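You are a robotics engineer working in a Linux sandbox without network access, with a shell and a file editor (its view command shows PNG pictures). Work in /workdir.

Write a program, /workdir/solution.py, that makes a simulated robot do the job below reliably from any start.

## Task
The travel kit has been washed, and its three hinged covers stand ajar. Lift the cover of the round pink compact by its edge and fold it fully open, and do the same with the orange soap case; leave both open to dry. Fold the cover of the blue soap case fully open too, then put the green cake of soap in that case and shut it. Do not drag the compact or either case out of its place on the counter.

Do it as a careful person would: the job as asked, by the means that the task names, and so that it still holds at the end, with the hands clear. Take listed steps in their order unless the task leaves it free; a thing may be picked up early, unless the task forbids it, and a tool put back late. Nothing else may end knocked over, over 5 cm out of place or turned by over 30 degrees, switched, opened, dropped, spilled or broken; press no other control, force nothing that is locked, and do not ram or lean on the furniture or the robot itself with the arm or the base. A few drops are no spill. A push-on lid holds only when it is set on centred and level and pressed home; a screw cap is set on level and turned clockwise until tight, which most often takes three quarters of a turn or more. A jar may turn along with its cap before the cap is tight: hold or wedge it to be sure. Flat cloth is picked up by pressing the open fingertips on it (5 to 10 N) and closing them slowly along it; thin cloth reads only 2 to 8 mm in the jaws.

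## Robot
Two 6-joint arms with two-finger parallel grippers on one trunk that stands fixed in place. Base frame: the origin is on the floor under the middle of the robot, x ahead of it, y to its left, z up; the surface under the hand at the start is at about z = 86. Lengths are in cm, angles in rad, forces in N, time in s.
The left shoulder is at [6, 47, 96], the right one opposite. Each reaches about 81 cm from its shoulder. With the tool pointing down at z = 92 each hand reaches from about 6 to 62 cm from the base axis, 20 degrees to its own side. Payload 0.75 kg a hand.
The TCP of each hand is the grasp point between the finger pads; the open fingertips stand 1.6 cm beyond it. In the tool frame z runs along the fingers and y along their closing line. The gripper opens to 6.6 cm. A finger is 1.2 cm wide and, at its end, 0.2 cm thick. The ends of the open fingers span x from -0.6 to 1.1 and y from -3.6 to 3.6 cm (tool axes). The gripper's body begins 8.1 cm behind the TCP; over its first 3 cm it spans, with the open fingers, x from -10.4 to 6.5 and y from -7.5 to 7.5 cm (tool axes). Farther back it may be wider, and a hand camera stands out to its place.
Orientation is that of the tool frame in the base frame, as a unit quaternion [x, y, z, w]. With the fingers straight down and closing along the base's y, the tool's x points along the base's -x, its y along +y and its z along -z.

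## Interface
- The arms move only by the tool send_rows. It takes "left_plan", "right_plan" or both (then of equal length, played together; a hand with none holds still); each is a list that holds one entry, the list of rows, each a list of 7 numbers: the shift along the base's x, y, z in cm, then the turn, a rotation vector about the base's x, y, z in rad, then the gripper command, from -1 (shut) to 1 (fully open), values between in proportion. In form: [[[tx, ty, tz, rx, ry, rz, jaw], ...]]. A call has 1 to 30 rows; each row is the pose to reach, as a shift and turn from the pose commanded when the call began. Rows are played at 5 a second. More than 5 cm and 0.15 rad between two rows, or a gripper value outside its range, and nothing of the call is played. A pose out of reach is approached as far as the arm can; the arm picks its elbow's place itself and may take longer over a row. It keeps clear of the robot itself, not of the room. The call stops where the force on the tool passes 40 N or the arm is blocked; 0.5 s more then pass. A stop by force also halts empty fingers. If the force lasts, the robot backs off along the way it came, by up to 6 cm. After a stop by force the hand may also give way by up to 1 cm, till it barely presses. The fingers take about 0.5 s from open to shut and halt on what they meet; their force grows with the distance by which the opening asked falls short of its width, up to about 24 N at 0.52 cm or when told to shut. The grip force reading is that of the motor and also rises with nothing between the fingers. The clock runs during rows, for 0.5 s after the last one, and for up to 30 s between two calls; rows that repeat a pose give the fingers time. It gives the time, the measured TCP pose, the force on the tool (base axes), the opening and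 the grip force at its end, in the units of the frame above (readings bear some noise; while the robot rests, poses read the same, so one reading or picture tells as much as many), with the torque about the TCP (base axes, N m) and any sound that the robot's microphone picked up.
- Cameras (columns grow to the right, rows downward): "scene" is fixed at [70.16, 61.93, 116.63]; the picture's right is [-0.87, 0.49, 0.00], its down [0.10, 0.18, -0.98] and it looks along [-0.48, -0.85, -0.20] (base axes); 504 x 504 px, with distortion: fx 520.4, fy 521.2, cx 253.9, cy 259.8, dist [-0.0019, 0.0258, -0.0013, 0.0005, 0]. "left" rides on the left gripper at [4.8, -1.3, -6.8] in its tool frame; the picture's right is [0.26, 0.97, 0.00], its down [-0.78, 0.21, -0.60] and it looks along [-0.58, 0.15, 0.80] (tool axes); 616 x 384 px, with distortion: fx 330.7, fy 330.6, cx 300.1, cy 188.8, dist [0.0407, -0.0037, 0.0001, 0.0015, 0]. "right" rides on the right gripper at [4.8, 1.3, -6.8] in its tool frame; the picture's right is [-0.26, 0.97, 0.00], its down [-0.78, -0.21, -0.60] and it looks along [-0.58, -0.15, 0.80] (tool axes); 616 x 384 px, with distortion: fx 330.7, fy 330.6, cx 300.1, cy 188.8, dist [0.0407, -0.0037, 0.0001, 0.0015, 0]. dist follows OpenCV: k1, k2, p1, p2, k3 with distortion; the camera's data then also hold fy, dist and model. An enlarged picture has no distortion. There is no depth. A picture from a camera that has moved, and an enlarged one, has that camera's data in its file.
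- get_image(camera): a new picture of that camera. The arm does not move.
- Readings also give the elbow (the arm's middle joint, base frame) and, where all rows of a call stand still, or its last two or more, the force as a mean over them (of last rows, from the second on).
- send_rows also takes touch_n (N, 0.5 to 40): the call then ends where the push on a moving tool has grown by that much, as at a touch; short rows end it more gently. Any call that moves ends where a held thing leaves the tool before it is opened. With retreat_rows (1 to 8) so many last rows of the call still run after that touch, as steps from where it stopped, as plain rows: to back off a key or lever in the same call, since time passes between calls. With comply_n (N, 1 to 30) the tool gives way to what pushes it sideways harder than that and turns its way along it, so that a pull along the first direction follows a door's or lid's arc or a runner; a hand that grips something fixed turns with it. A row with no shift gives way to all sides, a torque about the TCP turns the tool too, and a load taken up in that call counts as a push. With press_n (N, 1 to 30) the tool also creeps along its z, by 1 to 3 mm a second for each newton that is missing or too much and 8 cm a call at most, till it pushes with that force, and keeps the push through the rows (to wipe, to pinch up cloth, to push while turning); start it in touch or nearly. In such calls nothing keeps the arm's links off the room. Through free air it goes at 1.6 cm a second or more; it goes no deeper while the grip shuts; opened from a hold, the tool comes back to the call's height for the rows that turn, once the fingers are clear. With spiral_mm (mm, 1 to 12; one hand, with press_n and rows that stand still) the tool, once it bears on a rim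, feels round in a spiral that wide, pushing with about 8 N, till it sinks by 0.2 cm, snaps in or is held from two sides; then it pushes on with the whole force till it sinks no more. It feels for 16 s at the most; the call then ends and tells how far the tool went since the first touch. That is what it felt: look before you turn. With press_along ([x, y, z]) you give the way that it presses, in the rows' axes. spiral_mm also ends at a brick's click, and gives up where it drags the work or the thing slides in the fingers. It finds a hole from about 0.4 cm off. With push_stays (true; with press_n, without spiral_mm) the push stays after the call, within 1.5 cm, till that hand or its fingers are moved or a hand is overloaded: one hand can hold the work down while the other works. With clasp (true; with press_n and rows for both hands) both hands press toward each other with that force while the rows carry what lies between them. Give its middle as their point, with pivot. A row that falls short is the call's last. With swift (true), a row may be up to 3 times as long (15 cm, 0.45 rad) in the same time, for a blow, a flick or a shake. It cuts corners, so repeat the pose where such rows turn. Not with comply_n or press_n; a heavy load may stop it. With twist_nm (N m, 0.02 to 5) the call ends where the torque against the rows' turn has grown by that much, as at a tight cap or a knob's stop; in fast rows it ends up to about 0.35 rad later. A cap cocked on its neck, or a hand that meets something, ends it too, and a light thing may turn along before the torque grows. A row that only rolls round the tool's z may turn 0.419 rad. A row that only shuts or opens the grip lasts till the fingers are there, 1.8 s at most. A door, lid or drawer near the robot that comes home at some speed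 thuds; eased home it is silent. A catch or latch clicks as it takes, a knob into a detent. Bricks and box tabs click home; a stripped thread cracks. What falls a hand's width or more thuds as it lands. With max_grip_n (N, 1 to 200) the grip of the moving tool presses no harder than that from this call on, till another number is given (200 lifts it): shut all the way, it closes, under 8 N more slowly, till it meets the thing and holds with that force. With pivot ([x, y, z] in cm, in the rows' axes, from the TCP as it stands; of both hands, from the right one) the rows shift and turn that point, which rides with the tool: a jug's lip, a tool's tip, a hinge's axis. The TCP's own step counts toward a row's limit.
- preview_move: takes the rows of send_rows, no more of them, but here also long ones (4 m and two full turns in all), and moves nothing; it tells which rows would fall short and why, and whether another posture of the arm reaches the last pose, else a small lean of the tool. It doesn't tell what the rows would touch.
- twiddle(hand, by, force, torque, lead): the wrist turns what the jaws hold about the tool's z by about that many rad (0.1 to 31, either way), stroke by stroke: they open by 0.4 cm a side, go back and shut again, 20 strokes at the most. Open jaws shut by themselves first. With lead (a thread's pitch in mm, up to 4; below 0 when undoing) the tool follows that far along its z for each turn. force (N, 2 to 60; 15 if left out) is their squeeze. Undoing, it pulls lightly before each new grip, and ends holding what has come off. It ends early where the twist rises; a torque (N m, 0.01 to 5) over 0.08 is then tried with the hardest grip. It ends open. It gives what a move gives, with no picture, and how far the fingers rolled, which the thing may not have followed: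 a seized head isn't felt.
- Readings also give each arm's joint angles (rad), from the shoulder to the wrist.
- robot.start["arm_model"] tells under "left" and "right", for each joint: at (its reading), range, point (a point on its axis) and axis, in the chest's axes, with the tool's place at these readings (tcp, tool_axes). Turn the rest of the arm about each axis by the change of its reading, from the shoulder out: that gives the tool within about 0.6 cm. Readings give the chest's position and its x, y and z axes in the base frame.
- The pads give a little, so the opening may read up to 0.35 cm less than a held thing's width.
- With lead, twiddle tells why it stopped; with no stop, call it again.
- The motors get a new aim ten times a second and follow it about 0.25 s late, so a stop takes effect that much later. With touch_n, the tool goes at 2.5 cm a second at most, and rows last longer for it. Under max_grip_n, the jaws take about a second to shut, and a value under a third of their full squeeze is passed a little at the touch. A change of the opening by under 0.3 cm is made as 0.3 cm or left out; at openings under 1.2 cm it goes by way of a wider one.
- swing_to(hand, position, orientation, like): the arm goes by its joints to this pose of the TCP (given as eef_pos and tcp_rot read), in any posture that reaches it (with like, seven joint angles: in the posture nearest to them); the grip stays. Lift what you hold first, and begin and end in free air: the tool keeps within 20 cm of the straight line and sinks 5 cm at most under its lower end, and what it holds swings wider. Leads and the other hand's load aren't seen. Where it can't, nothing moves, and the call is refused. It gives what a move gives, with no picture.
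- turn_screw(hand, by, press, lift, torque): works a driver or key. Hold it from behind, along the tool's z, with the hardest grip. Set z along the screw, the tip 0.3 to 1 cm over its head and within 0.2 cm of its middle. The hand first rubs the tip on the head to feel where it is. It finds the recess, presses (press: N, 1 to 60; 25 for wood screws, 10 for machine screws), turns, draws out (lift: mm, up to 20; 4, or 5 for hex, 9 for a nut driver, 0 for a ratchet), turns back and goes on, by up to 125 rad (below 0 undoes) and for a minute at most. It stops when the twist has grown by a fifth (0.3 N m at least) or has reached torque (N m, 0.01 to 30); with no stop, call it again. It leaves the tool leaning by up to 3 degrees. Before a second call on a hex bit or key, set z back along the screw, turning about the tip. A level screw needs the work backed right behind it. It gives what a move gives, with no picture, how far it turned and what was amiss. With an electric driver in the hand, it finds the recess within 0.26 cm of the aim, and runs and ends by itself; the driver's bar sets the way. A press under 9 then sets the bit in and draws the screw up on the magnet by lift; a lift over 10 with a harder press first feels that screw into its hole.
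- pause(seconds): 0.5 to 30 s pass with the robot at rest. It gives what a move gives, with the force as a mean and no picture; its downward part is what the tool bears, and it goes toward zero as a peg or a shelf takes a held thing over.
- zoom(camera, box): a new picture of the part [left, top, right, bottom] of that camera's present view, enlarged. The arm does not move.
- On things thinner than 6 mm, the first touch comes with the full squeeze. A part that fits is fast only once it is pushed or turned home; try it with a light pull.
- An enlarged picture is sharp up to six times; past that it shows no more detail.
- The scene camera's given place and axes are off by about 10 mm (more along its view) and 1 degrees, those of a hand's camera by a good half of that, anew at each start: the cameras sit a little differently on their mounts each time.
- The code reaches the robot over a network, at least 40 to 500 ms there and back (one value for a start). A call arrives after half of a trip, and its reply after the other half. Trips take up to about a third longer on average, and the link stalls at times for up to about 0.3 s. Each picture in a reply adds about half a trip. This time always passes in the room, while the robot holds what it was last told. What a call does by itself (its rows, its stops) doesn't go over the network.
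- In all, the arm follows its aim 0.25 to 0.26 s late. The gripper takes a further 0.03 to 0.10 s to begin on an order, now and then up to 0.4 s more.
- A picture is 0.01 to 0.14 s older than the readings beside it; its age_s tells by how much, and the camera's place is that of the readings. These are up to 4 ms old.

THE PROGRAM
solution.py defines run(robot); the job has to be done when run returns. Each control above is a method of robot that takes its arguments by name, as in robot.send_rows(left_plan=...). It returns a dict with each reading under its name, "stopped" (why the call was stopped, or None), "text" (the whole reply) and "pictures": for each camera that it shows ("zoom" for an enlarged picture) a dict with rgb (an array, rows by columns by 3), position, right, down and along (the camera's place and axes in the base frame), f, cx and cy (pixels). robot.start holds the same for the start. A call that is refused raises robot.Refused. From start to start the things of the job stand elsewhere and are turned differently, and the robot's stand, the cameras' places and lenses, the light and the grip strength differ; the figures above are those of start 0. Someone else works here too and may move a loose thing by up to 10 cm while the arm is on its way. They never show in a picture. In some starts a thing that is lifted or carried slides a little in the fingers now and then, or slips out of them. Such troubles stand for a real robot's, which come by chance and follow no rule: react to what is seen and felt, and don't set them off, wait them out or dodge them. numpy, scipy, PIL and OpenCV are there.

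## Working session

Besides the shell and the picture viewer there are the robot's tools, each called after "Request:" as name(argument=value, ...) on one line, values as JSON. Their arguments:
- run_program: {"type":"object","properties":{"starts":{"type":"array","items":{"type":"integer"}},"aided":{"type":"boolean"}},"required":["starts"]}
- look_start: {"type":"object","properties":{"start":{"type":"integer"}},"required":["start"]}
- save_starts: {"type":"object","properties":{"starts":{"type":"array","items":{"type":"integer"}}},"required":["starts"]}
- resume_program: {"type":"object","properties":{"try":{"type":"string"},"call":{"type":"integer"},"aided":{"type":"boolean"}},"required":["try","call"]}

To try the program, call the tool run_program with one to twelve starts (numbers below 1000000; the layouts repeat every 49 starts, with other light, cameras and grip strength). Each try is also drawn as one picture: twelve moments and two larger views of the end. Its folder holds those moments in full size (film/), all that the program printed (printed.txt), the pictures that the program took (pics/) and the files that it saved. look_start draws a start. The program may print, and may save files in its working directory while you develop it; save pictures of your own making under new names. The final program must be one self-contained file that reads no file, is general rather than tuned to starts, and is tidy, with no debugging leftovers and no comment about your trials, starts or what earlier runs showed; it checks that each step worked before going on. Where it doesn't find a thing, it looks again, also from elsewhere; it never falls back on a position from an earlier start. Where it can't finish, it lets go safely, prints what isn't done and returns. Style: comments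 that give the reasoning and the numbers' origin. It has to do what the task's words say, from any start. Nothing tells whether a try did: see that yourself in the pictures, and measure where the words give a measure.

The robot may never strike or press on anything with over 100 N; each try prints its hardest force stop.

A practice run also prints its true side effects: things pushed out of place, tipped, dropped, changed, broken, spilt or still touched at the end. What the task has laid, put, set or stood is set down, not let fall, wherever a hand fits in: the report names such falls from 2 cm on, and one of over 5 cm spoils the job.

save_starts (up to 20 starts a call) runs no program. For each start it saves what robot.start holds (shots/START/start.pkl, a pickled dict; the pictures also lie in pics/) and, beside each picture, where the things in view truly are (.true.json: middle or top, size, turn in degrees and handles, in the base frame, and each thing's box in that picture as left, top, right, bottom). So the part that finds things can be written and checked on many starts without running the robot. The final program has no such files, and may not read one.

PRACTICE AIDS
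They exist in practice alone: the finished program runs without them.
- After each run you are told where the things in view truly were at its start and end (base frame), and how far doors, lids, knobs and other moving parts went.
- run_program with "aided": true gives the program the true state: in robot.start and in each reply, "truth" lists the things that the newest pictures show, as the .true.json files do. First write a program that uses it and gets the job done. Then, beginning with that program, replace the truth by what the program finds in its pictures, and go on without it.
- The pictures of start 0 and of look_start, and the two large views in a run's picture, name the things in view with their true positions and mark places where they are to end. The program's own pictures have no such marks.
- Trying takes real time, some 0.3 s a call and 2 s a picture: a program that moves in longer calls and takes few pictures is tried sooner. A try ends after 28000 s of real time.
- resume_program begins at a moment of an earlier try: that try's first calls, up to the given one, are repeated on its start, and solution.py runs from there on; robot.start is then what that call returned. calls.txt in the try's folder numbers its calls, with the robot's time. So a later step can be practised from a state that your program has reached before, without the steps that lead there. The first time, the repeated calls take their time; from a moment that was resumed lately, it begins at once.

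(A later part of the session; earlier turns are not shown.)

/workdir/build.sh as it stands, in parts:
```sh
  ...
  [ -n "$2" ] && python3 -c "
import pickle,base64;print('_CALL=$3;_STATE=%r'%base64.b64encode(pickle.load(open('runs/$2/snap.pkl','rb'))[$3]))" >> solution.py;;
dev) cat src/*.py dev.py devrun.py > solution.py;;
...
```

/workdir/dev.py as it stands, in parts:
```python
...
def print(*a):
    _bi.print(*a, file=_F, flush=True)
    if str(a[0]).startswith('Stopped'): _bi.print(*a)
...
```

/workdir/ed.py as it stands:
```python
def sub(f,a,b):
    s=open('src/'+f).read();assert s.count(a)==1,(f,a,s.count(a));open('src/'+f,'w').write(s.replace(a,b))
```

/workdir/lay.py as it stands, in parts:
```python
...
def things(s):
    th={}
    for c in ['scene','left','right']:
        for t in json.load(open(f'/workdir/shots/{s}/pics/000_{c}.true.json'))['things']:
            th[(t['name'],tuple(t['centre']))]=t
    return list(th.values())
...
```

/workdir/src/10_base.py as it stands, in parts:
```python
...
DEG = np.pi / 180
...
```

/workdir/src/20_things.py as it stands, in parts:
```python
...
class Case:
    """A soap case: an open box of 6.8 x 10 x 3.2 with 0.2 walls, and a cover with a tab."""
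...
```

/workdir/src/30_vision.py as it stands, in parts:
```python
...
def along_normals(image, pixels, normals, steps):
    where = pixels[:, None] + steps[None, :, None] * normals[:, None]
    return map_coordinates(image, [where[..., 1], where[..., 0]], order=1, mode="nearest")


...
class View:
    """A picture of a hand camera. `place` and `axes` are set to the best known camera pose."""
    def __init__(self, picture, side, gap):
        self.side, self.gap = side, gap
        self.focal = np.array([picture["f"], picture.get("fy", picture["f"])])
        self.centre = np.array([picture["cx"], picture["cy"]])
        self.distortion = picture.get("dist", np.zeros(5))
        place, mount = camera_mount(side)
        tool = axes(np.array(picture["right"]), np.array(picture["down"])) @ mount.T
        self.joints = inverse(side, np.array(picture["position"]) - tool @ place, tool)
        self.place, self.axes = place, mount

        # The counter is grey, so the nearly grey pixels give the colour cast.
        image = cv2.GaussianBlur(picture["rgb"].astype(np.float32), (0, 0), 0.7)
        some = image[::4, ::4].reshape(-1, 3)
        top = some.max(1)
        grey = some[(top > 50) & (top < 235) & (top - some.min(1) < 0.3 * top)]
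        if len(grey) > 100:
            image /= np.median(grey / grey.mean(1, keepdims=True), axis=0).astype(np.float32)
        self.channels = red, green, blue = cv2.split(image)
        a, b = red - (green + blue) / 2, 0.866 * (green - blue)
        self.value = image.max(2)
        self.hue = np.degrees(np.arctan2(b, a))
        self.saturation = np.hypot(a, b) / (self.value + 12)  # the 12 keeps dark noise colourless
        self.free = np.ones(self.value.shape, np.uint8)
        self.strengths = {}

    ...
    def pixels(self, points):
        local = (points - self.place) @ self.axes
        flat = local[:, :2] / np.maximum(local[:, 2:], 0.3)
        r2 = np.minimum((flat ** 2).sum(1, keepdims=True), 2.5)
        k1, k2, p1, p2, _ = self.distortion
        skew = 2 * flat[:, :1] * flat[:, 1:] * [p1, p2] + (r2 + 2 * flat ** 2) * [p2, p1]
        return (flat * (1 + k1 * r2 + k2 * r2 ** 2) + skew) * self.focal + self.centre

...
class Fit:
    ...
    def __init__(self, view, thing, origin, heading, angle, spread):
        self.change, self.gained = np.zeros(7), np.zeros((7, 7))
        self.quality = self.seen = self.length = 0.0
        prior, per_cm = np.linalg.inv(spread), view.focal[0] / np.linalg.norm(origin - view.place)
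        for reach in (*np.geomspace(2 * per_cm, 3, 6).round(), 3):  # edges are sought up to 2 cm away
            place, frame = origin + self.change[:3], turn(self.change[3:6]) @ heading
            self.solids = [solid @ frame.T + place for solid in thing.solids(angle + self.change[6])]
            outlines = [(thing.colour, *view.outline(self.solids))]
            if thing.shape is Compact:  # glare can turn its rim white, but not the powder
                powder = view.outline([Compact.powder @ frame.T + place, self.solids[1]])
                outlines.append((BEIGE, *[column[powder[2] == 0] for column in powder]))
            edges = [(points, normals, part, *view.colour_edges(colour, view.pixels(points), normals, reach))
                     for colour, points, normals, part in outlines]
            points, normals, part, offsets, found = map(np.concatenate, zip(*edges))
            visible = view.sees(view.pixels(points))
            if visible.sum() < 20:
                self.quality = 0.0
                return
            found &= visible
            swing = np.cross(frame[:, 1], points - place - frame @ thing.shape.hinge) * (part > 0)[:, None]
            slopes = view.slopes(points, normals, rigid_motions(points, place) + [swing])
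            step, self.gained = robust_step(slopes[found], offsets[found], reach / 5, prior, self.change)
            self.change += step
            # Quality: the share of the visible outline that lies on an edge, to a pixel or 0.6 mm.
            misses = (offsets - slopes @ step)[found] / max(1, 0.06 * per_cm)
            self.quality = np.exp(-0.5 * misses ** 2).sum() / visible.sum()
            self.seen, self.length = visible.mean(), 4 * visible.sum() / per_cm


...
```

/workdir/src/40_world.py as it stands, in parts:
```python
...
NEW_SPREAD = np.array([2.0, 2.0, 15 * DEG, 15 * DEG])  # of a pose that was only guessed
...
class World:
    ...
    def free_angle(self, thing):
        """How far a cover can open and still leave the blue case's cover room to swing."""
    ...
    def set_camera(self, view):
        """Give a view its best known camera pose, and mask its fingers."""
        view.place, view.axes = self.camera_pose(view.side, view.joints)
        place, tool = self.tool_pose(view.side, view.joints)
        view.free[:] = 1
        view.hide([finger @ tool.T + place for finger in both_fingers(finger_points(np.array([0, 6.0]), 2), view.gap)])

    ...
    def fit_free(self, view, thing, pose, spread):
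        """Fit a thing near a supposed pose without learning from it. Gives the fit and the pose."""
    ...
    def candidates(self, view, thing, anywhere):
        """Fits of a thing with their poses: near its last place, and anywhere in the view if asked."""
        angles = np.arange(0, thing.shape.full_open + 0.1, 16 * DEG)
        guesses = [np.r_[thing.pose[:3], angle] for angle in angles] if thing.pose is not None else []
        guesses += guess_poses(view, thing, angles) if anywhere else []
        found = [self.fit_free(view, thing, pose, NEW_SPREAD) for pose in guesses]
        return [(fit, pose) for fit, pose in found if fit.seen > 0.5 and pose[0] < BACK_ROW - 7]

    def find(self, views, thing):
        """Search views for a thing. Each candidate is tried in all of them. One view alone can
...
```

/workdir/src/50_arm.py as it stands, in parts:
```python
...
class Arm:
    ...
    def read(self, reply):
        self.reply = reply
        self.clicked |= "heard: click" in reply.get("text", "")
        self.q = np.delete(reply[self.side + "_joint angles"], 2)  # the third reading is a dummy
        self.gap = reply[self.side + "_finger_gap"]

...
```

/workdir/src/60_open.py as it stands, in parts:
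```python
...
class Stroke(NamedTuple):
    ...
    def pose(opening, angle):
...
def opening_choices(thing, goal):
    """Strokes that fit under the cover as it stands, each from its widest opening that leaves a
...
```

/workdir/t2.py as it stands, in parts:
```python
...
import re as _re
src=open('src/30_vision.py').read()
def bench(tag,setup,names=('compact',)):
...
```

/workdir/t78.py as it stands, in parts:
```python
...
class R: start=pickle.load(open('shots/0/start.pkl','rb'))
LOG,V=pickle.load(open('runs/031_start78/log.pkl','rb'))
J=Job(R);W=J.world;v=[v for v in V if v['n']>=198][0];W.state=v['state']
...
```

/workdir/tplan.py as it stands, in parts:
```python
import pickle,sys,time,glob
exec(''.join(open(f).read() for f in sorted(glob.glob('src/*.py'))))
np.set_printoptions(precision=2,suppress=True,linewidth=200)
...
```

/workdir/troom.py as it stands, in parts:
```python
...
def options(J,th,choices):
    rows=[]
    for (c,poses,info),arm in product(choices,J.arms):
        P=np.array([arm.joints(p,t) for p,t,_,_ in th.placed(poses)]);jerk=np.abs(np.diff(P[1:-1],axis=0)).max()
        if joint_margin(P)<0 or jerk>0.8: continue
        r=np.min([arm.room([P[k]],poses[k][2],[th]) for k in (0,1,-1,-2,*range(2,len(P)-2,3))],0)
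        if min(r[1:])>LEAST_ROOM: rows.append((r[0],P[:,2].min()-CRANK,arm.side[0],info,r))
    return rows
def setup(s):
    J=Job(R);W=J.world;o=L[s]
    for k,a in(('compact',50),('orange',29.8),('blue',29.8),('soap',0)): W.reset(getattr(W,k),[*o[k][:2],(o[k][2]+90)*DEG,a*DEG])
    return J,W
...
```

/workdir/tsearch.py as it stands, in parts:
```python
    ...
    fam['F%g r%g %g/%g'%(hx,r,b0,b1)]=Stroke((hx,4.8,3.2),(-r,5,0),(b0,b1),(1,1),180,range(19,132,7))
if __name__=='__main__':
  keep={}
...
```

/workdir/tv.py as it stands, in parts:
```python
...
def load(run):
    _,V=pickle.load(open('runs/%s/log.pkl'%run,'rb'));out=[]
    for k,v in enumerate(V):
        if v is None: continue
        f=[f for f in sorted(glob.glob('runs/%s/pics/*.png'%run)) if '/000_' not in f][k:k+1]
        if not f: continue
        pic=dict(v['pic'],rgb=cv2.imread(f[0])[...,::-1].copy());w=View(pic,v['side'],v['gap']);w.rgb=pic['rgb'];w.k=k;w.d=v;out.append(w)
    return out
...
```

```bash
cd /workdir; cat > tsunk.py <<'E'
import sys,re,glob,numpy as np
rows=[]
for d in sorted(glob.glob('runs/0[3-9]*_start*')):
    try: txt=open(d+'/dev.log').read()
    except: continue
    for b in ('\n'+txt).split('\nplan ')[1:]:
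        L=b.split('\n');h=re.sub(r'[\[\]]|\.(?=[\s\]])','',L[0]).replace('case ','').replace('pink ','').split()
        if 'sunk' not in b or h[0]=='soap': continue
        k=[i for i,l in enumerate(L) if l.startswith('sunk')][0]
        T=lambda l:[float(x) for x in re.sub(r'.* g\d+ ?','',l).split('|')[0].split()]
        mv=[l for l in L if l.startswith('#') and '|' in l];t0=T(mv[0]);pre=T(L[k-1]);t1=T(mv[-1]);e=re.search(r'e\[(.*?)\]',L[k-1])[1]
        aft=[T(l) for l in L[k+1:k+4] if l.startswith('#')]
        rows.append((h[0][0]=='c',int(float(h[2])),int(float(h[3])*float(h[4])),int(float(h[5])),h[0][:4],h[1][0],d[5:],'bend',h[6],'jerk',h[7],'sunk',L[k].split()[1],'e',e,'tilt',pre[4],max(a[4] for a in aft),'a',t1[5],'yaw',(t1[3]-t0[3]+180)%360-180))
for r in sorted(rows):
    if not r[0] and r[1] in [int(a) for a in sys.argv[1:]]: print(*r[1:])
E
python3 tsunk.py 1 2 5 6 7
```

```text
1 -1 29 oran l 031_start63 bend 2.3 jerk 0.18 sunk 0.23 e  1 -3  5 tilt 0.0 1.0 a 65.3 yaw -2.0
1 -1 37 blue l 031_start62 bend 1.01 jerk 0.23 sunk 0.31 e  2 -3 13 tilt 0.0 0.0 a 64.1 yaw 2.0
1 -1 37 blue l 031_start68 bend 1.16 jerk 0.12 sunk 0.19 e  2 -3 11 tilt 0.0 1.0 a 65.6 yaw -1.0
1 -1 57 blue r 032_start131 bend 0.42 jerk 0.12 sunk -0.32 e  2  1 17 tilt 0.0 0.0 a 62.7 yaw -17.0
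1 -1 69 blue r 030_start11 bend 1.27 jerk 0.26 sunk 0.38 e  3  4 12 tilt 0.0 0.0 a 72.1 yaw -2.0
1 1 33 blue l 031_start67 bend 0.8 jerk 0.11 sunk 0.24 e  4 -1 12 tilt 0.0 0.0 a 66.0 yaw 2.0
1 1 33 blue l 032_start119 bend 0.89 jerk 0.1 sunk 0.24 e  1 -3 11 tilt 0.0 1.0 a 67.4 yaw 2.0
1 1 53 blue r 032_start106 bend 0.86 jerk 0.32 sunk 0.34 e  4  3 19 tilt 0.0 0.0 a 60.5 yaw -5.0
1 1 57 blue l 030_start2 bend 1.2 jerk 0.21 sunk 0.28 e  4 -2 13 tilt 0.0 0.0 a 66.7 yaw -2.0
1 1 57 blue l 032_start118 bend 0.68 jerk 0.23 sunk 0.12 e  4 -3 18 tilt 0.0 0.0 a 65.4 yaw 1.0
1 1 57 blue r 031_start65 bend 1.26 jerk 0.14 sunk 0.02 e  1  3 11 tilt 1.0 1.0 a 66.1 yaw 1.0
1 1 61 blue l 030_start20 bend 0.75 jerk 0.26 sunk 0.33 e  3 -3 16 tilt 0.0 0.0 a 66.6 yaw -1.0
1 1 61 blue l 031_start63 bend 0.87 jerk 0.16 sunk 0.13 e  2 -1 14 tilt 0.0 0.0 a 66.5 yaw 0.0
1 1 65 blue r 030_start33 bend 0.63 jerk 0.13 sunk 0.20 e  3  1 14 tilt 0.0 0.0 a 69.1 yaw 2.0
1 1 69 blue l 031_start64 bend 0.87 jerk 0.14 sunk 0.18 e  3 -1 13 tilt 0.0 0.0 a 70.2 yaw -2.0
2 -1 74 blue l 032_start130 bend 2.12 jerk 0.43 sunk 0.01 e 2 0 7 tilt 3.0 13.0 a 130.0 yaw 107.0
2 1 74 blue r 031_start89 bend 1.13 jerk 0.72 sunk 0.06 e  4  3 16 tilt 0.0 0.0 a 54.1 yaw -6.0
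2 1 86 blue r 030_start17 bend 1.05 jerk 0.41 sunk 0.16 e  1  3 15 tilt 0.0 1.0 a 65.9 yaw 3.0
2 1 94 blue l 031_start77 bend 0.8 jerk 0.29 sunk 0.21 e  2 -2 15 tilt 0.0 0.0 a 64.9 yaw -1.0
2 1 94 blue l 032_start126 bend 0.8 jerk 0.29 sunk 0.25 e  1 -3 15 tilt 0.0 2.0 a 68.0 yaw -1.0
2 1 94 blue r 030_start43 bend 0.68 jerk 0.75 sunk 0.02 e  2  4 20 tilt 0.0 1.0 a 69.6 yaw 3.0
2 1 94 blue r 031_start87 bend 1.45 jerk 0.64 sunk -0.01 e  2  3 13 tilt 0.0 0.0 a 68.6 yaw 3.0
2 1 98 blue r 030_start48 bend 0.3 jerk 0.6 sunk 0.11 e  2  3 21 tilt 0.0 2.0 a 66.3 yaw 1.0
2 1 98 blue r 032_start146 bend 0.28 jerk 0.6 sunk 0.08 e  1  3 21 tilt 0.0 1.0 a 70.3 yaw 0.0
5 -1 47 blue r 031_start65 bend 1.27 jerk 0.08 sunk 0.07 e  1  3 12 tilt 0.0 2.0 a 130.0 yaw 5.0
5 1 47 blue l 030_start2 bend 1.08 jerk 0.08 sunk -0.09 e  3 -1 14 tilt 3.0 2.0 a 130.0 yaw 7.0
5 1 47 blue l 031_start67 bend 1.11 jerk 0.08 sunk -0.15 e  3  0 14 tilt 0.0 1.0 a 130.0 yaw 5.0
5 1 54 blue l 030_start20 bend 0.6 jerk 0.09 sunk 0.06 e  1 -3 17 tilt 0.0 1.0 a 130.0 yaw 7.0
5 1 61 blue r 031_start62 bend 1.04 jerk 0.14 sunk -0.02 e  2  3 16 tilt 2.0 2.0 a 130.0 yaw 2.0
5 1 61 blue r 031_start89 bend 0.91 jerk 0.34 sunk 0.11 e  3  3 16 tilt 2.0 2.0 a 130.0 yaw -6.0
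5 1 110 blue l 031_start87 bend 0.82 jerk 0.09 sunk 0.20 e  3 -1 13 tilt 0.0 3.0 a 130.0 yaw -1.0
5 1 110 blue r 031_start91 bend 0.89 jerk 0.07 sunk 0.08 e  1  3 15 tilt 2.0 3.0 a 130.0 yaw -3.0
6 1 33 blue l 030_start29 bend 0.75 jerk 0.17 sunk -0.14 e  2  0 12 tilt 0.0 0.0 a 104.9 yaw -2.0
6 1 33 blue l 031_start78 bend 0.74 jerk 0.17 sunk -0.11 e  1 -2 12 tilt 0.0 4.0 a 123.2 yaw -4.0
6 1 33 blue r 032_start131 bend 0.78 jerk 0.18 sunk -0.00 e  2  2 13 tilt 4.0 1.0 a 105.8 yaw 13.0
6 1 54 blue l 031_start64 bend 0.86 jerk 0.08 sunk -0.05 e  3 -1 12 tilt 3.0 1.0 a 130.0 yaw 5.0
6 1 54 blue l 031_start96 bend 1.18 jerk 0.16 sunk 0.07 e  3 -2 13 tilt 3.0 3.0 a 130.0 yaw 3.0
6 1 54 blue r 030_start33 bend 0.71 jerk 0.08 sunk -0.07 e  2  1 14 tilt 0.0 1.0 a 130.0 yaw -5.0
6 1 61 blue l 031_start63 bend 0.96 jerk 0.29 sunk 0.05 e  1 -5 15 tilt 0.0 5.0 a 130.0 yaw 2.0
6 1 82 blue r 030_start17 bend 0.95 jerk 0.37 sunk 0.07 e  2  4 16 tilt 0.0 4.0 a 130.0 yaw 0.0
6 1 103 blue r 031_start77 bend 0.66 jerk 0.32 sunk 0.24 e  2  4 17 tilt 0.0 4.0 a 130.0 yaw 1.0
6 1 110 blue r 032_start140 bend 1.06 jerk 0.37 sunk 0.14 e  4  2 14 tilt 0.0 4.0 a 130.0 yaw 0.0
6 1 117 blue r 030_start48 bend 0.39 jerk 0.63 sunk 0.30 e  1  7 21 tilt 6.0 5.0 a 130.0 yaw 1.0
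6 1 124 blue l 030_start43 bend 0.71 jerk 0.21 sunk 0.36 e -1 -5 13 tilt 0.0 4.0 a 130.0 yaw -2.0
7 -1 110 blue l 032_start145 bend 1.24 jerk 0.34 sunk -0.53 e  1 -3 11 tilt 0.0 0.0 a 130.0 yaw 1.0
7 1 124 blue l 032_start146 bend 0.45 jerk 0.76 sunk -0.53 e  3  0 15 tilt 0.0 4.0 a 130.0 yaw -2.0
```

```bash
cd /workdir; cat > topt.py <<'E'
"""topt.py layout angle : all feasible blue strokes"""
from troom import *
for s,a in zip(sys.argv[1::2],sys.argv[2::2]):
    J,W=setup(int(s));W.compact.pose[3]=125*DEG;W.orange.pose[3]=W.free_angle(W.orange);W.blue.pose[3]=float(a)*DEG
    print('L',s,a,'blue',W.blue.pose[:2],round(W.blue.pose[2]/DEG),'orange',W.orange.pose[:2],'compact',W.compact.pose[:2],'soap',W.soap.pose[:2])
    rows=options(J,W.blue,opening_choices(W.blue,Case.full_open));g={}
    for r in rows:
        if r[0]>-0.5: g.setdefault((r[2],r[3][0],r[3][1],'+-'[r[3][1]*r[3][2]<0]),[]).append('b%d:%.1f/e%.2f'%(r[3][3],min(r[4]),r[1]))
    for k,v in g.items(): print('  ',*k,' '.join(v))
E
timeout 500 python3 topt.py 32 29.8 33 29.8 33 65 40 29.8 42 61 28 66 29 62 21 66 47 61 20 29.8
```

```text
L 32 29.8 blue [37.6 12.8] 264 orange [35.  23.4] compact [45.  -9.6] soap [31.7 -7.5]
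   l 0 -1 + b12:-0.5/e1.85 b18:-0.2/e1.90
   l 1 1 - b33:-0.5/e1.04 b45:-0.3/e0.81 b49:-0.2/e0.72 b53:-0.1/e0.63 b57:0.0/e0.51 b61:0.3/e0.37
   l 1 -1 - b21:0.4/e2.04 b25:0.4/e2.07 b29:0.4/e2.09 b33:0.4/e2.12 b61:0.6/e2.18 b65:0.6/e2.17 b69:0.6/e2.16 b73:0.6/e2.15
   l 1 -1 + b21:0.5/e2.03 b25:0.5/e2.06 b29:0.4/e2.09 b33:0.4/e2.11
   l 2 -1 - b70:0.8/e2.15 b74:0.8/e2.13 b78:0.8/e2.11 b82:0.8/e2.09 b86:0.8/e2.06 b90:0.8/e2.03 b94:0.7/e2.00 b98:0.4/e1.96
L 33 29.8 blue [57.  -8.6] 162 orange [39.5 13. ] compact [ 49.5 -20. ] soap [ 31.5 -13.2]
   r 1 1 + b61:0.1/e0.41 b65:-0.1/e0.55 b69:-0.3/e0.66 b73:-0.3/e0.76
   r 1 1 - b61:0.2/e0.44 b65:-0.1/e0.58 b69:-0.3/e0.69 b73:-0.3/e0.78
   r 2 1 + b70:-0.3/e0.73 b74:-0.3/e0.82 b78:-0.3/e0.89 b82:-0.3/e0.96 b86:-0.3/e1.03 b90:-0.3/e1.09 b94:-0.3/e1.15 b98:-0.3/e1.21
   r 2 1 - b70:-0.3/e0.75 b74:-0.3/e0.84 b78:-0.3/e0.91 b82:-0.3/e0.98 b86:-0.3/e1.05 b90:-0.3/e1.11 b94:-0.3/e1.16 b98:-0.3/e1.22
L 33 65 blue [57.  -8.6] 162 orange [39.5 13. ] compact [ 49.5 -20. ] soap [ 31.5 -13.2]
   r 5 1 + b47:0.3/e0.35 b54:-0.1/e0.58 b61:-0.1/e0.72 b68:-0.3/e0.83 b75:-0.3/e0.93 b82:-0.3/e1.02 b89:-0.3/e1.09 b96:-0.3/e1.16 b103:-0.3/e1.21 b110:-0.3/e1.25 b117:-0.3/e1.28 b124:-0.3/e1.28
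   r 5 1 - b47:0.0/e0.39 b54:-0.2/e0.60 b61:-0.2/e0.73 b68:-0.2/e0.85 b75:-0.3/e0.94 b82:-0.3/e1.03 b89:-0.3/e1.10 b96:-0.3/e1.17 b103:-0.3/e1.22 b110:-0.3/e1.26 b117:-0.3/e1.28 b124:-0.3/e1.29
   r 6 1 + b54:-0.1/e0.66 b61:-0.2/e0.78 b68:-0.3/e0.88 b75:-0.3/e0.97 b82:-0.3/e1.05 b89:-0.3/e1.12 b96:-0.3/e1.19 b103:-0.3/e1.25 b110:-0.3/e1.29 b117:-0.3/e1.31 b124:-0.3/e1.32
   r 6 1 - b117:-0.3/e1.32 b124:-0.3/e1.33
   r 7 1 + b89:-0.3/e1.15 b96:-0.3/e1.23
   r 8 1 + b54:-0.1/e0.72 b61:-0.1/e0.82 b68:-0.2/e0.90 b75:-0.3/e0.98 b82:-0.3/e1.05 b89:-0.3/e1.10 b96:-0.3/e1.16 b103:-0.3/e1.20 b110:-0.3/e1.24
   r 8 1 - b54:-0.2/e0.73 b61:-0.3/e0.83 b68:-0.3/e0.92 b75:-0.3/e0.99 b82:-0.3/e1.06 b89:-0.2/e1.12 b96:-0.3/e1.17 b103:-0.3/e1.21 b110:-0.3/e1.25
   r 9 1 + b47:-0.2/e0.39 b54:-0.3/e0.56 b61:-0.3/e0.68
   r 9 1 - b47:0.1/e0.42 b54:-0.1/e0.57 b61:-0.3/e0.69
L 40 29.8 blue [54.4  3.1] 132 orange [38.6 18. ] compact [ 48.6 -15. ] soap [ 33.5 -11.1]
   r 1 1 + b29:0.3/e0.25 b33:-0.2/e0.43 b37:-0.3/e0.56 b41:-0.3/e0.66 b45:-0.3/e0.75 b49:-0.3/e0.82 b53:-0.3/e0.89 b57:-0.3/e0.95 b61:-0.3/e1.00 b65:-0.3/e1.05 b69:-0.2/e1.09 b73:0.2/e1.13
   r 1 1 - b33:-0.3/e0.47 b37:-0.3/e0.59 b41:-0.3/e0.68
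   r 2 1 + b70:0.4/e1.11 b74:0.8/e1.15
L 42 61 blue [53.1 -3. ] 265 orange [35.   9.6] compact [ 45.  -23.4] soap [37.2 -4.8]
   l 4 -1 + b28:0.6/e0.45 b35:-0.1/e0.61 b42:-0.5/e0.71
   l 5 -1 - b89:-0.5/e0.63
   r 5 -1 - b89:-0.5/e0.74
   l 5 -1 + b54:-0.5/e0.56 b82:-0.5/e0.62 b110:-0.5/e0.65
   r 5 -1 + b82:-0.5/e0.61 b110:-0.5/e0.95
   l 6 -1 - b75:-0.5/e0.41 b82:-0.3/e0.44 b89:-0.2/e0.46 b96:-0.4/e0.48
   r 6 -1 - b96:-0.4/e0.91
   l 6 -1 + b75:-0.5/e0.41 b82:-0.3/e0.43 b89:-0.2/e0.45 b96:-0.1/e0.47 b103:-0.1/e0.48 b110:0.0/e0.48 b117:0.0/e0.43
   r 6 -1 + b75:-0.5/e0.60 b82:-0.3/e0.72 b89:-0.2/e0.81 b96:-0.1/e0.90 b103:-0.1/e0.97 b110:0.0/e1.02 b117:0.0/e1.06 b124:-0.4/e1.08
   l 7 -1 - b89:-0.4/e0.32 b96:-0.1/e0.34 b103:-0.4/e0.35
   r 7 -1 + b89:0.2/e0.85 b96:-0.1/e0.97 b103:-0.4/e1.07
L 28 66 blue [54.   2.6] 183 orange [40.  17.9] compact [ 50.  -15.1] soap [40.7  1. ]
   r 5 1 + b96:0.5/e0.36 b103:-0.1/e0.50 b110:-0.2/e0.60 b117:-0.3/e0.66 b124:-0.3/e0.69
   r 5 1 - b96:0.4/e0.39 b103:-0.3/e0.52 b110:-0.2/e0.61 b117:-0.3/e0.67 b124:-0.5/e0.70
   r 6 1 + b89:-0.0/e0.34 b96:-0.3/e0.51 b103:-0.3/e0.62 b110:-0.3/e0.70 b117:-0.3/e0.75 b124:-0.2/e0.78
   l 6 -1 + b61:-0.5/e0.29
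   r 7 1 + b89:-0.3/e0.41 b96:-0.3/e0.62 b103:-0.3/e0.76
   r 8 1 + b96:0.8/e0.38 b103:0.6/e0.49 b110:0.4/e0.57
   r 8 1 - b89:0.9/e0.25 b96:0.7/e0.41 b103:0.6/e0.51 b110:0.0/e0.59
   l 8 -1 + b61:-0.4/e0.36 b68:-0.5/e0.51 b75:-0.5/e0.62 b89:-0.5/e0.79
L 29 62 blue [50.6  4.6] 69 orange [39. 13.] compact [ 49. -20.] soap [ 36.8 -11.1]
   r 4 1 + b28:0.9/e0.32 b35:0.5/e0.37 b42:-0.2/e0.41
   l 4 1 + b42:-0.2/e0.39
   r 4 1 - b28:0.9/e0.33 b35:0.3/e0.38 b42:-0.4/e0.41 b49:-0.4/e0.43 b56:-0.4/e0.43
   l 4 1 - b42:-0.4/e0.43 b49:-0.4/e0.63 b56:-0.4/e0.74
   l 5 1 + b40:-0.5/e0.84 b47:-0.5/e0.95 b54:-0.5/e1.05
   l 6 1 + b68:-0.5/e1.20
   l 9 1 + b61:-0.5/e1.12
   l 9 1 - b54:-0.5/e1.05 b61:-0.5/e1.13
L 21 66 blue [51.6 10. ] 219 orange [36.1 18. ] compact [ 46.1 -15. ] soap [32.9 -6.3]
   l 4 -1 - b21:1.3/e0.43 b28:-0.2/e0.70 b35:-0.3/e0.88
   l 4 -1 + b21:2.1/e0.39 b28:1.0/e0.67 b35:0.1/e0.86 b42:-0.2/e0.98
   l 5 -1 - b40:0.4/e1.20 b47:0.4/e1.29 b54:0.1/e1.37 b61:-0.1/e1.44 b68:-0.4/e1.50
   l 8 -1 - b68:-0.5/e1.51
   l 9 -1 - b47:-0.4/e1.30 b54:-0.5/e1.37 b61:-0.5/e1.43
   l 9 -1 + b47:-0.4/e1.29
L 47 61 blue [54.   7.4] 260 orange [40.  19.6] compact [ 50.  -13.4] soap [ 40.7 -11.1]
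   l 3 1 - b0:0.4/e0.28
   l 3 -1 + b0:0.4/e0.28 b6:-0.1/e0.59
   l 4 -1 + b14:-0.4/e0.69
   l 5 -1 - b54:-0.1/e1.22 b61:-0.3/e1.24 b75:-0.3/e1.28 b82:-0.3/e1.30 b89:-0.3/e1.31 b96:-0.2/e1.32 b103:-0.1/e1.32 b110:-0.1/e1.33 b117:-0.1/e1.33 b124:-0.1/e1.32
   l 5 -1 + b54:-0.3/e1.22 b61:0.1/e1.24 b68:-0.4/e1.26 b75:-0.3/e1.28 b82:-0.3/e1.29 b89:-0.5/e1.31 b96:-0.4/e1.31
   l 6 -1 - b54:0.2/e1.12 b61:-0.1/e1.16 b68:-0.3/e1.18 b75:-0.3/e1.21 b82:-0.2/e1.22 b89:-0.1/e1.24 b96:0.1/e1.25 b103:0.2/e1.25 b110:0.4/e1.26 b117:0.5/e1.24 b124:0.4/e1.20
   l 6 -1 + b54:0.5/e1.14 b61:0.1/e1.15 b68:-0.2/e1.18 b75:-0.4/e1.20 b82:-0.4/e1.22 b89:-0.2/e1.23 b96:0.0/e1.24 b103:0.2/e1.25 b110:0.3/e1.25 b117:0.4/e1.24
   l 7 -1 - b89:0.9/e1.20 b96:0.7/e1.21 b103:1.0/e1.22 b110:1.2/e1.20 b117:0.7/e1.11 b124:0.2/e0.99 b131:-0.3/e0.83
   l 8 -1 - b54:0.3/e1.19 b61:0.3/e1.22 b68:0.0/e1.25 b75:-0.2/e1.27 b82:-0.3/e1.29 b89:-0.3/e1.30 b96:-0.2/e1.31 b103:-0.2/e1.31 b110:-0.1/e1.32
   l 8 -1 + b54:0.2/e1.18 b61:0.3/e1.21 b68:0.3/e1.24 b75:-0.0/e1.26 b82:-0.2/e1.28 b89:-0.4/e1.29 b96:-0.3/e1.30 b103:-0.3/e1.31 b110:-0.1/e1.31
L 20 29.8 blue [52.6 -8.1] 221 orange [40.5 13. ] compact [ 50.5 -20. ] soap [ 39.4 -12.9]
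   l 1 -1 + b45:-0.1/e0.35 b49:-0.2/e0.49 b53:0.0/e0.60 b57:0.2/e0.69 b61:-0.1/e0.76 b69:-0.4/e0.88 b73:-0.4/e0.93
```

```bash
cd /workdir; cat > tview.py <<'E'
"""helpers: views of a run, offline"""
import pickle,sys,time,glob,re
exec(''.join(open(f).read() for f in sorted(glob.glob('src/*.py'))))
np.set_printoptions(precision=2,suppress=True,linewidth=200)
def load(run):
    d='runs/'+run;LOG,V=pickle.load(open(d+'/log.pkl','rb'));S=pickle.load(open(d+'/snap.pkl','rb'))
    F=[f for f in sorted(glob.glob(d+'/pics/*.png')) if not f.split('/')[-1].startswith('000')]
    def view(k):
        v=V[k];return View({**v['pic'],'rgb':cv2.imread(F[k])[...,::-1]},v['side'],v['gap'])
    def world(k):
        W=World();ns=[n for n in S if n<V[k]['n']]
        if ns: W.spread=pickle.loads(S[max(ns)])[1]
        W.state=V[k]['state'].copy()
        for t,p in zip(W.things,V[k]['poses']): t.pose=None if p is None else p.copy()
        return W
    return V,view,world
if __name__=='__main__':
    V,view,world=load(sys.argv[1]);ks=[int(a) for a in sys.argv[3:]];W=world(ks[0]);th=W.things[int(sys.argv[2])];print(th.pose)
    vs=[view(k) for k in ks]
    for v in vs:
        W.set_camera(v);f,p=W.fit_free(v,th,th.pose,NEW_SPREAD/2);print('known: q %.2f seen %.2f len %.0f'%(f.quality,f.seen,f.length),p[:2],p[2:]/DEG)
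        for f,p in sorted(W.candidates(v,th,len(vs)>1),key=lambda c:-c[0].quality)[:4]: print('   q %.2f seen %.2f len %.0f'%(f.quality,f.seen,f.length),p[:2],p[2:]/DEG)
    print(W.find(vs,th),th.pose[:2],th.pose[2:]/DEG)
E
timeout 300 python3 tview.py 032_start106 0 44 45 46; grep -h "view.*LOST" runs/03[0-2]_*/dev.log | grep -v "blue case.*, 71, " | wc -l; grep "view.*LOST" runs/03[0-2]_*/dev.log | grep -v ", 71, " | cut -c6-150
```

```text
[ 44.86 -15.56   0.09   2.17]
known: q 0.38 seen 1.00 len 52 [ 44.83 -15.27] [  3.6  122.37]
   q 0.50 seen 1.00 len 22 [ 52.86 -16.23] [118.16  30.42]
   q 0.50 seen 1.00 len 23 [ 52.05 -17.27] [133.54  83.58]
   q 0.42 seen 1.00 len 26 [ 52.85 -16.62] [200.36  30.56]
   q 0.41 seen 1.00 len 22 [ 52.91 -16.76] [174.07  26.33]
known: q 0.30 seen 1.00 len 48 [ 44.39 -15.34] [  6.53 121.03]
   q 0.45 seen 1.00 len 22 [ 58.04 -16.46] [155.7   30.57]
   q 0.43 seen 1.00 len 23 [ 57.72 -16.44] [171.71  31.3 ]
   q 0.37 seen 1.00 len 25 [ 53.61 -16.57] [155.79 108.05]
   q 0.35 seen 1.00 len 25 [ 58.43 -16.48] [134.79  30.28]
known: q 0.65 seen 1.00 len 50 [ 44.85 -15.55] [  5.67 125.05]
   q 0.65 seen 1.00 len 17 [ 44.55 -15.57] [71.8  -5.47]
   q 0.65 seen 1.00 len 50 [ 44.85 -15.54] [  5.68 124.98]
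   q 0.64 seen 1.00 len 50 [ 44.85 -15.55] [  5.68 125.08]
   q 0.64 seen 1.00 len 50 [ 44.85 -15.55] [  5.65 125.08]
True [ 44.77 -15.61] [74.05 -5.47]
34
030_start11/dev.log: #185 view 36 pink compact LOST est [  42.71  -24.76 -101.99   67.15] chg  true [42.7, -25.0, 86.5, -86.0, 0, 125.0]
030_start11/dev.log: #189 view 38 pink compact LOST est [  42.72  -24.76 -110.46   67.05] chg  true [42.7, -25.0, 86.5, -86.0, 0, 125.0]
030_start11/dev.log: #191 view 39 pink compact LOST est [  42.72  -24.76 -110.46   67.05] chg  true [42.7, -25.0, 86.5, -86.0, 0, 125.0]
030_start11/dev.log: #197 view 42 pink compact LOST est [ 42.69 -24.82 -86.14 123.45] chg  true [42.7, -25.0, 86.5, -86.0, 0, 125.0]
030_start29/dev.log: #182 view 35 blue case LOST est [ 49.85   5.47 -23.94 129.31] chg  true [49.4, 5.3, 87.6, -24.0, 0, 130.0]
030_start29/dev.log: #209 view 43 blue case LOST est [ 81.18 -16.14 178.92   9.46] chg  true [41.7, 19.1, 102.1, -72.0, 16, 130.0]
030_start29/dev.log: #211 view 44 blue case LOST est [ 81.18 -16.14 178.92   9.46] chg  true [41.7, 19.1, 102.1, -72.0, 16, 130.0]
030_start29/dev.log: #218 view 47 soap LOST est [ 70.01 -29.89 -55.59   0.  ] chg  true [42.0, 18.4, 101.9, -72.0, 17, 0]
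030_start33/dev.log: #25 view 8 pink compact LOST est [ 49.37 -20.51 -91.38  49.82] chg  true [49.5, -20.0, 86.5, -90.0, 0, 50.0]
030_start33/dev.log: #27 view 9 pink compact LOST est [ 49.37 -20.51 -91.38  49.82] chg  true [49.5, -20.0, 86.5, -90.0, 0, 50.0]
030_start33/dev.log: #31 view 11 pink compact LOST est [ 49.43 -20.65 -91.29  49.83] chg  true [49.5, -20.0, 86.5, -90.0, 0, 50.0]
030_start33/dev.log: #29 view 10 orange case LOST est [ 39.08  12.91 -89.98  29.86] chg  true [39.5, 13.0, 87.6, -90.0, 0, 29.8]
030_start33/dev.log: #34 view 12 orange case LOST est [ 39.08  12.9  -89.98  29.85] chg  true [39.5, 13.0, 87.6, -90.0, 0, 29.8]
030_start33/dev.log: #36 view 13 orange case LOST est [ 39.08  12.9  -89.98  29.85] chg  true [39.5, 13.0, 87.6, -90.0, 0, 29.8]
030_start33/dev.log: #40 view 15 orange case LOST est [ 39.1   12.87 -89.91  29.81] chg  true [39.5, 13.0, 87.6, -90.0, 0, 29.8]
030_start33/dev.log: #25 view 8 blue case LOST est [56.69 -8.84 71.63 31.68] chg  true [57.0, -8.6, 87.6, 72.0, 0, 29.8]
030_start33/dev.log: #27 view 9 blue case LOST est [56.69 -8.84 71.63 31.68] chg  true [57.0, -8.6, 87.6, 72.0, 0, 29.8]
030_start33/dev.log: #31 view 11 blue case LOST est [56.68 -8.84 71.68 31.65] chg  true [57.0, -8.6, 87.6, 72.0, 0, 29.8]
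030_start33/dev.log: #38 view 14 blue case LOST est [56.66 -8.84 71.33 31.12] chg  true [57.0, -8.6, 87.6, 72.0, 0, 29.8]
030_start33/dev.log: #25 view 8 soap LOST est [ 31.03 -13.36 -12.25   0.  ] chg  true [31.5, -13.2, 87.3, -12.0, 0, 0]
030_start33/dev.log: #27 view 9 soap LOST est [ 31.03 -13.36 -12.25   0.  ] chg  true [31.5, -13.2, 87.3, -12.0, 0, 0]
030_start33/dev.log: #31 view 11 soap LOST est [ 31.02 -13.37 -12.05   0.  ] chg  true [31.5, -13.2, 87.3, -12.0, 0, 0]
030_start33/dev.log: #34 view 12 soap LOST est [ 31.02 -13.37 -12.05   0.  ] chg  true [31.5, -13.2, 87.3, -12.0, 0, 0]
030_start48/dev.log: #132 view 25 soap LOST est [41.15 -6.57 72.32  0.  ] chg  true [43.2, -1.5, 87.3, -109.0, 0, 0]
031_start77/dev.log: #66 view 14 orange case LOST est [ 39.81  17.71 -90.38  62.32] chg  true [40.0, 18.0, 87.6, -90.0, 0, 59.9]
031_start77/dev.log: #128 view 23 soap LOST est [  40.47    0.72 -115.3     0.  ] chg  true [40.7, 1.0, 87.3, -115.0, 0, 0]
031_start77/dev.log: #153 view 29 blue case LOST est [ 53.7    1.51  92.87 129.55] chg  true [53.9, 2.0, 87.6, 93.0, 0, 130.0]
031_start78/dev.log: #110 view 20 blue case LOST est [ 50.72   4.48 -20.67  61.45] chg  true [50.5, 4.4, 87.6, -21.0, 0, 61.2]
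031_start78/dev.log: #143 view 29 blue case LOST est [ 49.98   5.14 -25.53 122.45] chg  true [49.7, 5.0, 87.6, -25.0, 0, 123.2]
032_start106/dev.log: #46 view 11 orange case LOST est [ 34.8   17.63 -89.76  30.35] chg  true [35.0, 17.5, 87.6, -90.0, 0, 29.8]
032_start106/dev.log: #144 view 29 soap LOST est [35.    1.97 -2.79  0.  ] chg  true [27.7, 6.5, 87.3, -180.0, 0, 0]
032_start106/dev.log: #202 view 44 pink compact LOST est [ 44.55 -15.57 -18.2   -5.47] chg  true [45.0, -15.6, 86.5, -85.0, 0, 125.0]
032_start106/dev.log: #204 view 45 pink compact LOST est [ 44.55 -15.57 -18.2   -5.47] chg  true [45.0, -15.6, 86.5, -85.0, 0, 125.0]
032_start118/dev.log: #189 view 38 pink compact LOST est [ 50.87 -19.87 -87.32 123.36] chg  true [50.5, -20.0, 86.5, -87.0, 0, 124.9]
```

```bash
cd /workdir; python3 - <<'E'
from ed import sub
sub('30_vision.py','''        self.free = np.ones(self.value.shape, np.uint8)
''','''        self.glare = ((picture["rgb"].max(2) > 245) & (self.saturation < 0.1)).astype(np.float32)
        self.free = np.ones(self.value.shape, np.uint8)
''')
sub('30_vision.py','''            misses = (offsets - slopes @ step)[found] / max(1, 0.06 * per_cm)
            self.quality = np.exp(-0.5 * misses ** 2).sum() / visible.sum()
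            self.seen, self.length = visible.mean(), 4 * visible.sum() / per_cm
''','''            # Where glare turns the base white, no edge is expected, on half of the outline at most.
            misses = (offsets - slopes @ step)[found] / max(1, 0.06 * per_cm)
            white = along_normals(view.glare, view.pixels(points), normals, np.array([-3]))[:, 0] > 0.5
            expected = max(np.sum(visible & (found | ~white | (part > 0))), visible.sum() / 2)
            self.quality = np.exp(-0.5 * misses ** 2).sum() / expected
            self.seen, self.length = visible.mean(), 4 * expected / per_cm
''')
E
timeout 300 python3 tview.py 032_start106 0 44 45 46;  timeout 300 python3 tview.py 030_start11 0 36 37 38 39; timeout 100 python3 tview.py 032_start118 0 37 38 39; timeout 100 python3 tview.py 031_start77 1 14;  timeout 100 python3 tview.py 031_start77 2 29; timeout 100 python3 tview.py 031_start78 2 20; timeout 100 python3 tview.py 032_start106 1 11
```

```text
[ 44.86 -15.56   0.09   2.17]
known: q 0.65 seen 1.00 len 30 [ 44.83 -15.27] [  3.6  122.37]
   q 0.66 seen 1.00 len 30 [ 44.82 -15.24] [  3.52 122.29]
   q 0.66 seen 1.00 len 30 [ 44.82 -15.24] [  3.6  121.87]
   q 0.65 seen 1.00 len 30 [ 44.82 -15.23] [  3.67 121.45]
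   q 0.64 seen 1.00 len 30 [ 44.82 -15.23] [  3.82 121.08]
known: q 0.50 seen 1.00 len 28 [ 44.39 -15.34] [  6.53 121.03]
   q 0.71 seen 1.00 len 14 [ 58.04 -16.46] [155.7   30.57]
   q 0.67 seen 1.00 len 15 [ 57.72 -16.44] [171.71  31.3 ]
   q 0.65 seen 1.00 len 13 [ 58.43 -16.48] [134.79  30.28]
   q 0.51 seen 1.00 len 28 [ 44.38 -15.35] [  6.95 119.69]
known: q 0.85 seen 1.00 len 38 [ 44.85 -15.55] [  5.67 125.05]
   q 0.85 seen 1.00 len 38 [ 44.85 -15.54] [  5.68 124.98]
   q 0.85 seen 1.00 len 38 [ 44.85 -15.55] [  5.68 125.08]
   q 0.85 seen 1.00 len 38 [ 44.85 -15.55] [  5.65 125.08]
   q 0.65 seen 1.00 len 17 [ 44.55 -15.57] [71.8  -5.47]
True [ 44.82 -15.41] [  4.84 124.2 ]
[ 42.71 -24.89   0.06   2.17]
known: q 0.25 seen 1.00 len 46 [ 42.77 -24.84] [  4.92 124.43]
   q 0.52 seen 1.00 len 11 [ 42.59 -25.1 ] [244.87   1.94]
   q 0.48 seen 1.00 len 15 [ 42.55 -25.01] [ 7.7  -0.51]
   q 0.38 seen 1.00 len 15 [ 42.58 -24.93] [315.38  22.21]
   q 0.34 seen 1.00 len 39 [ 42.79 -24.84] [-8.25 59.85]
known: q 0.58 seen 1.00 len 57 [ 42.71 -24.79] [  3.36 121.33]
   q 0.71 seen 1.00 len 10 [ 42.62 -24.98] [58.54 -7.13]
   q 0.59 seen 1.00 len 10 [ 42.78 -25.07] [ 0.12 -5.35]
   q 0.59 seen 1.00 len 57 [ 42.72 -24.77] [  3.27 120.96]
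   q 0.57 seen 1.00 len 57 [ 42.72 -24.77] [  0.94 109.4 ]
known: q 0.52 seen 1.00 len 52 [ 42.78 -24.83] [  4.19 121.17]
   q 0.53 seen 1.00 len 19 [ 42.86 -24.86] [296.62  14.05]
   q 0.52 seen 1.00 len 52 [ 42.79 -24.82] [  4.07 114.61]
   q 0.52 seen 1.00 len 24 [ 42.84 -24.85] [214.3   45.84]
   q 0.52 seen 1.00 len 52 [ 42.78 -24.82] [  4.18 119.97]
known: q 0.70 seen 1.00 len 41 [ 42.74 -24.81] [  5.36 119.23]
   q 0.72 seen 1.00 len 24 [ 50.44 -24.88] [169.7   32.44]
   q 0.70 seen 1.00 len 41 [ 42.75 -24.81] [  5.49 118.5 ]
   q 0.70 seen 1.00 len 41 [ 42.75 -24.81] [  5.41 118.99]
   q 0.70 seen 1.00 len 41 [ 42.75 -24.81] [  5.47 118.73]
True [ 42.78 -24.72] [  3.37 113.23]
[ 50.96 -20.     0.04   2.16]
known: q 0.83 seen 1.00 len 58 [ 50.9  -19.89] [  2.72 123.34]
   q 0.83 seen 1.00 len 58 [ 50.9  -19.88] [  2.73 123.37]
   q 0.83 seen 1.00 len 58 [ 50.9  -19.88] [  2.68 122.95]
   q 0.83 seen 1.00 len 58 [ 50.91 -19.87] [  2.72 123.38]
   q 0.83 seen 1.00 len 58 [ 50.9  -19.88] [  2.7  123.17]
known: q 0.54 seen 1.00 len 41 [ 50.73 -19.69] [  1.14 124.  ]
   q 0.83 seen 1.00 len 21 [ 58.62 -19.82] [173.47  69.21]
   q 0.75 seen 1.00 len 21 [ 58.54 -19.87] [186.11  25.32]
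   q 0.75 seen 1.00 len 21 [ 58.54 -19.88] [150.51  24.88]
   q 0.71 seen 1.00 len 21 [ 58.6  -19.83] [122.95  25.25]
known: q 0.00 seen 0.00 len 0 [ 50.96 -20.  ] [  2.44 123.74]
   q 0.17 seen 1.00 len 36 [54.36 45.27] [60.64 23.67]
   q 0.16 seen 1.00 len 26 [54.47 45.98] [92.98 13.89]
True [ 50.9  -19.88] [  2.72 123.32]
[39.81 17.71 -0.01  1.09]
known: q 0.65 seen 1.00 len 63 [39.75 17.7 ] [-0.03 62.96]
   q 0.71 seen 1.00 len 62 [39.83 17.67] [-0.62 59.62]
   q 0.66 seen 1.00 len 63 [39.74 17.7 ] [-0.08 62.9 ]
   q 0.66 seen 1.00 len 63 [39.74 17.7 ] [-0.09 62.96]
   q 0.66 seen 1.00 len 63 [39.74 17.7 ] [-0.05 62.86]
True [39.74 17.69] [-0.04 62.94]
[53.7   1.51  3.19  2.26]
known: q 0.64 seen 0.85 len 58 [53.71  1.71] [183.16 130.17]
   q 0.66 seen 0.85 len 58 [53.71  1.74] [183.19 130.04]
   q 0.65 seen 0.85 len 58 [53.74  1.68] [183.13 130.08]
   q 0.65 seen 0.85 len 58 [53.71  1.74] [183.18 130.04]
   q 0.52 seen 1.00 len 45 [53.72  1.69] [183.39  82.95]
False [53.7   1.51] [182.87 129.55]
[50.72  4.48  1.21  1.07]
known: q 0.62 seen 1.00 len 44 [50.65  4.48] [68.86 61.72]
   q 0.62 seen 1.00 len 44 [50.65  4.48] [68.86 61.68]
   q 0.62 seen 1.00 len 44 [50.65  4.48] [68.86 61.73]
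   q 0.61 seen 1.00 len 44 [50.65  4.48] [68.84 61.79]
   q 0.47 seen 1.00 len 42 [50.78  4.65] [69.22 46.23]
False [50.72  4.48] [69.33 61.45]
[34.8  17.63  0.    0.53]
known: q 0.59 seen 1.00 len 43 [34.67 17.64] [-0.11 30.84]
   q 0.59 seen 1.00 len 43 [34.65 17.64] [-0.11 30.84]
   q 0.50 seen 1.00 len 35 [34.66 17.64] [-0.07  3.71]
   q 0.46 seen 0.92 len 49 [34.8  17.57] [ -0.   128.54]
   q 0.46 seen 0.92 len 49 [34.81 17.57] [ -0.03 128.02]
False [34.8  17.63] [ 0.24 30.35]
```

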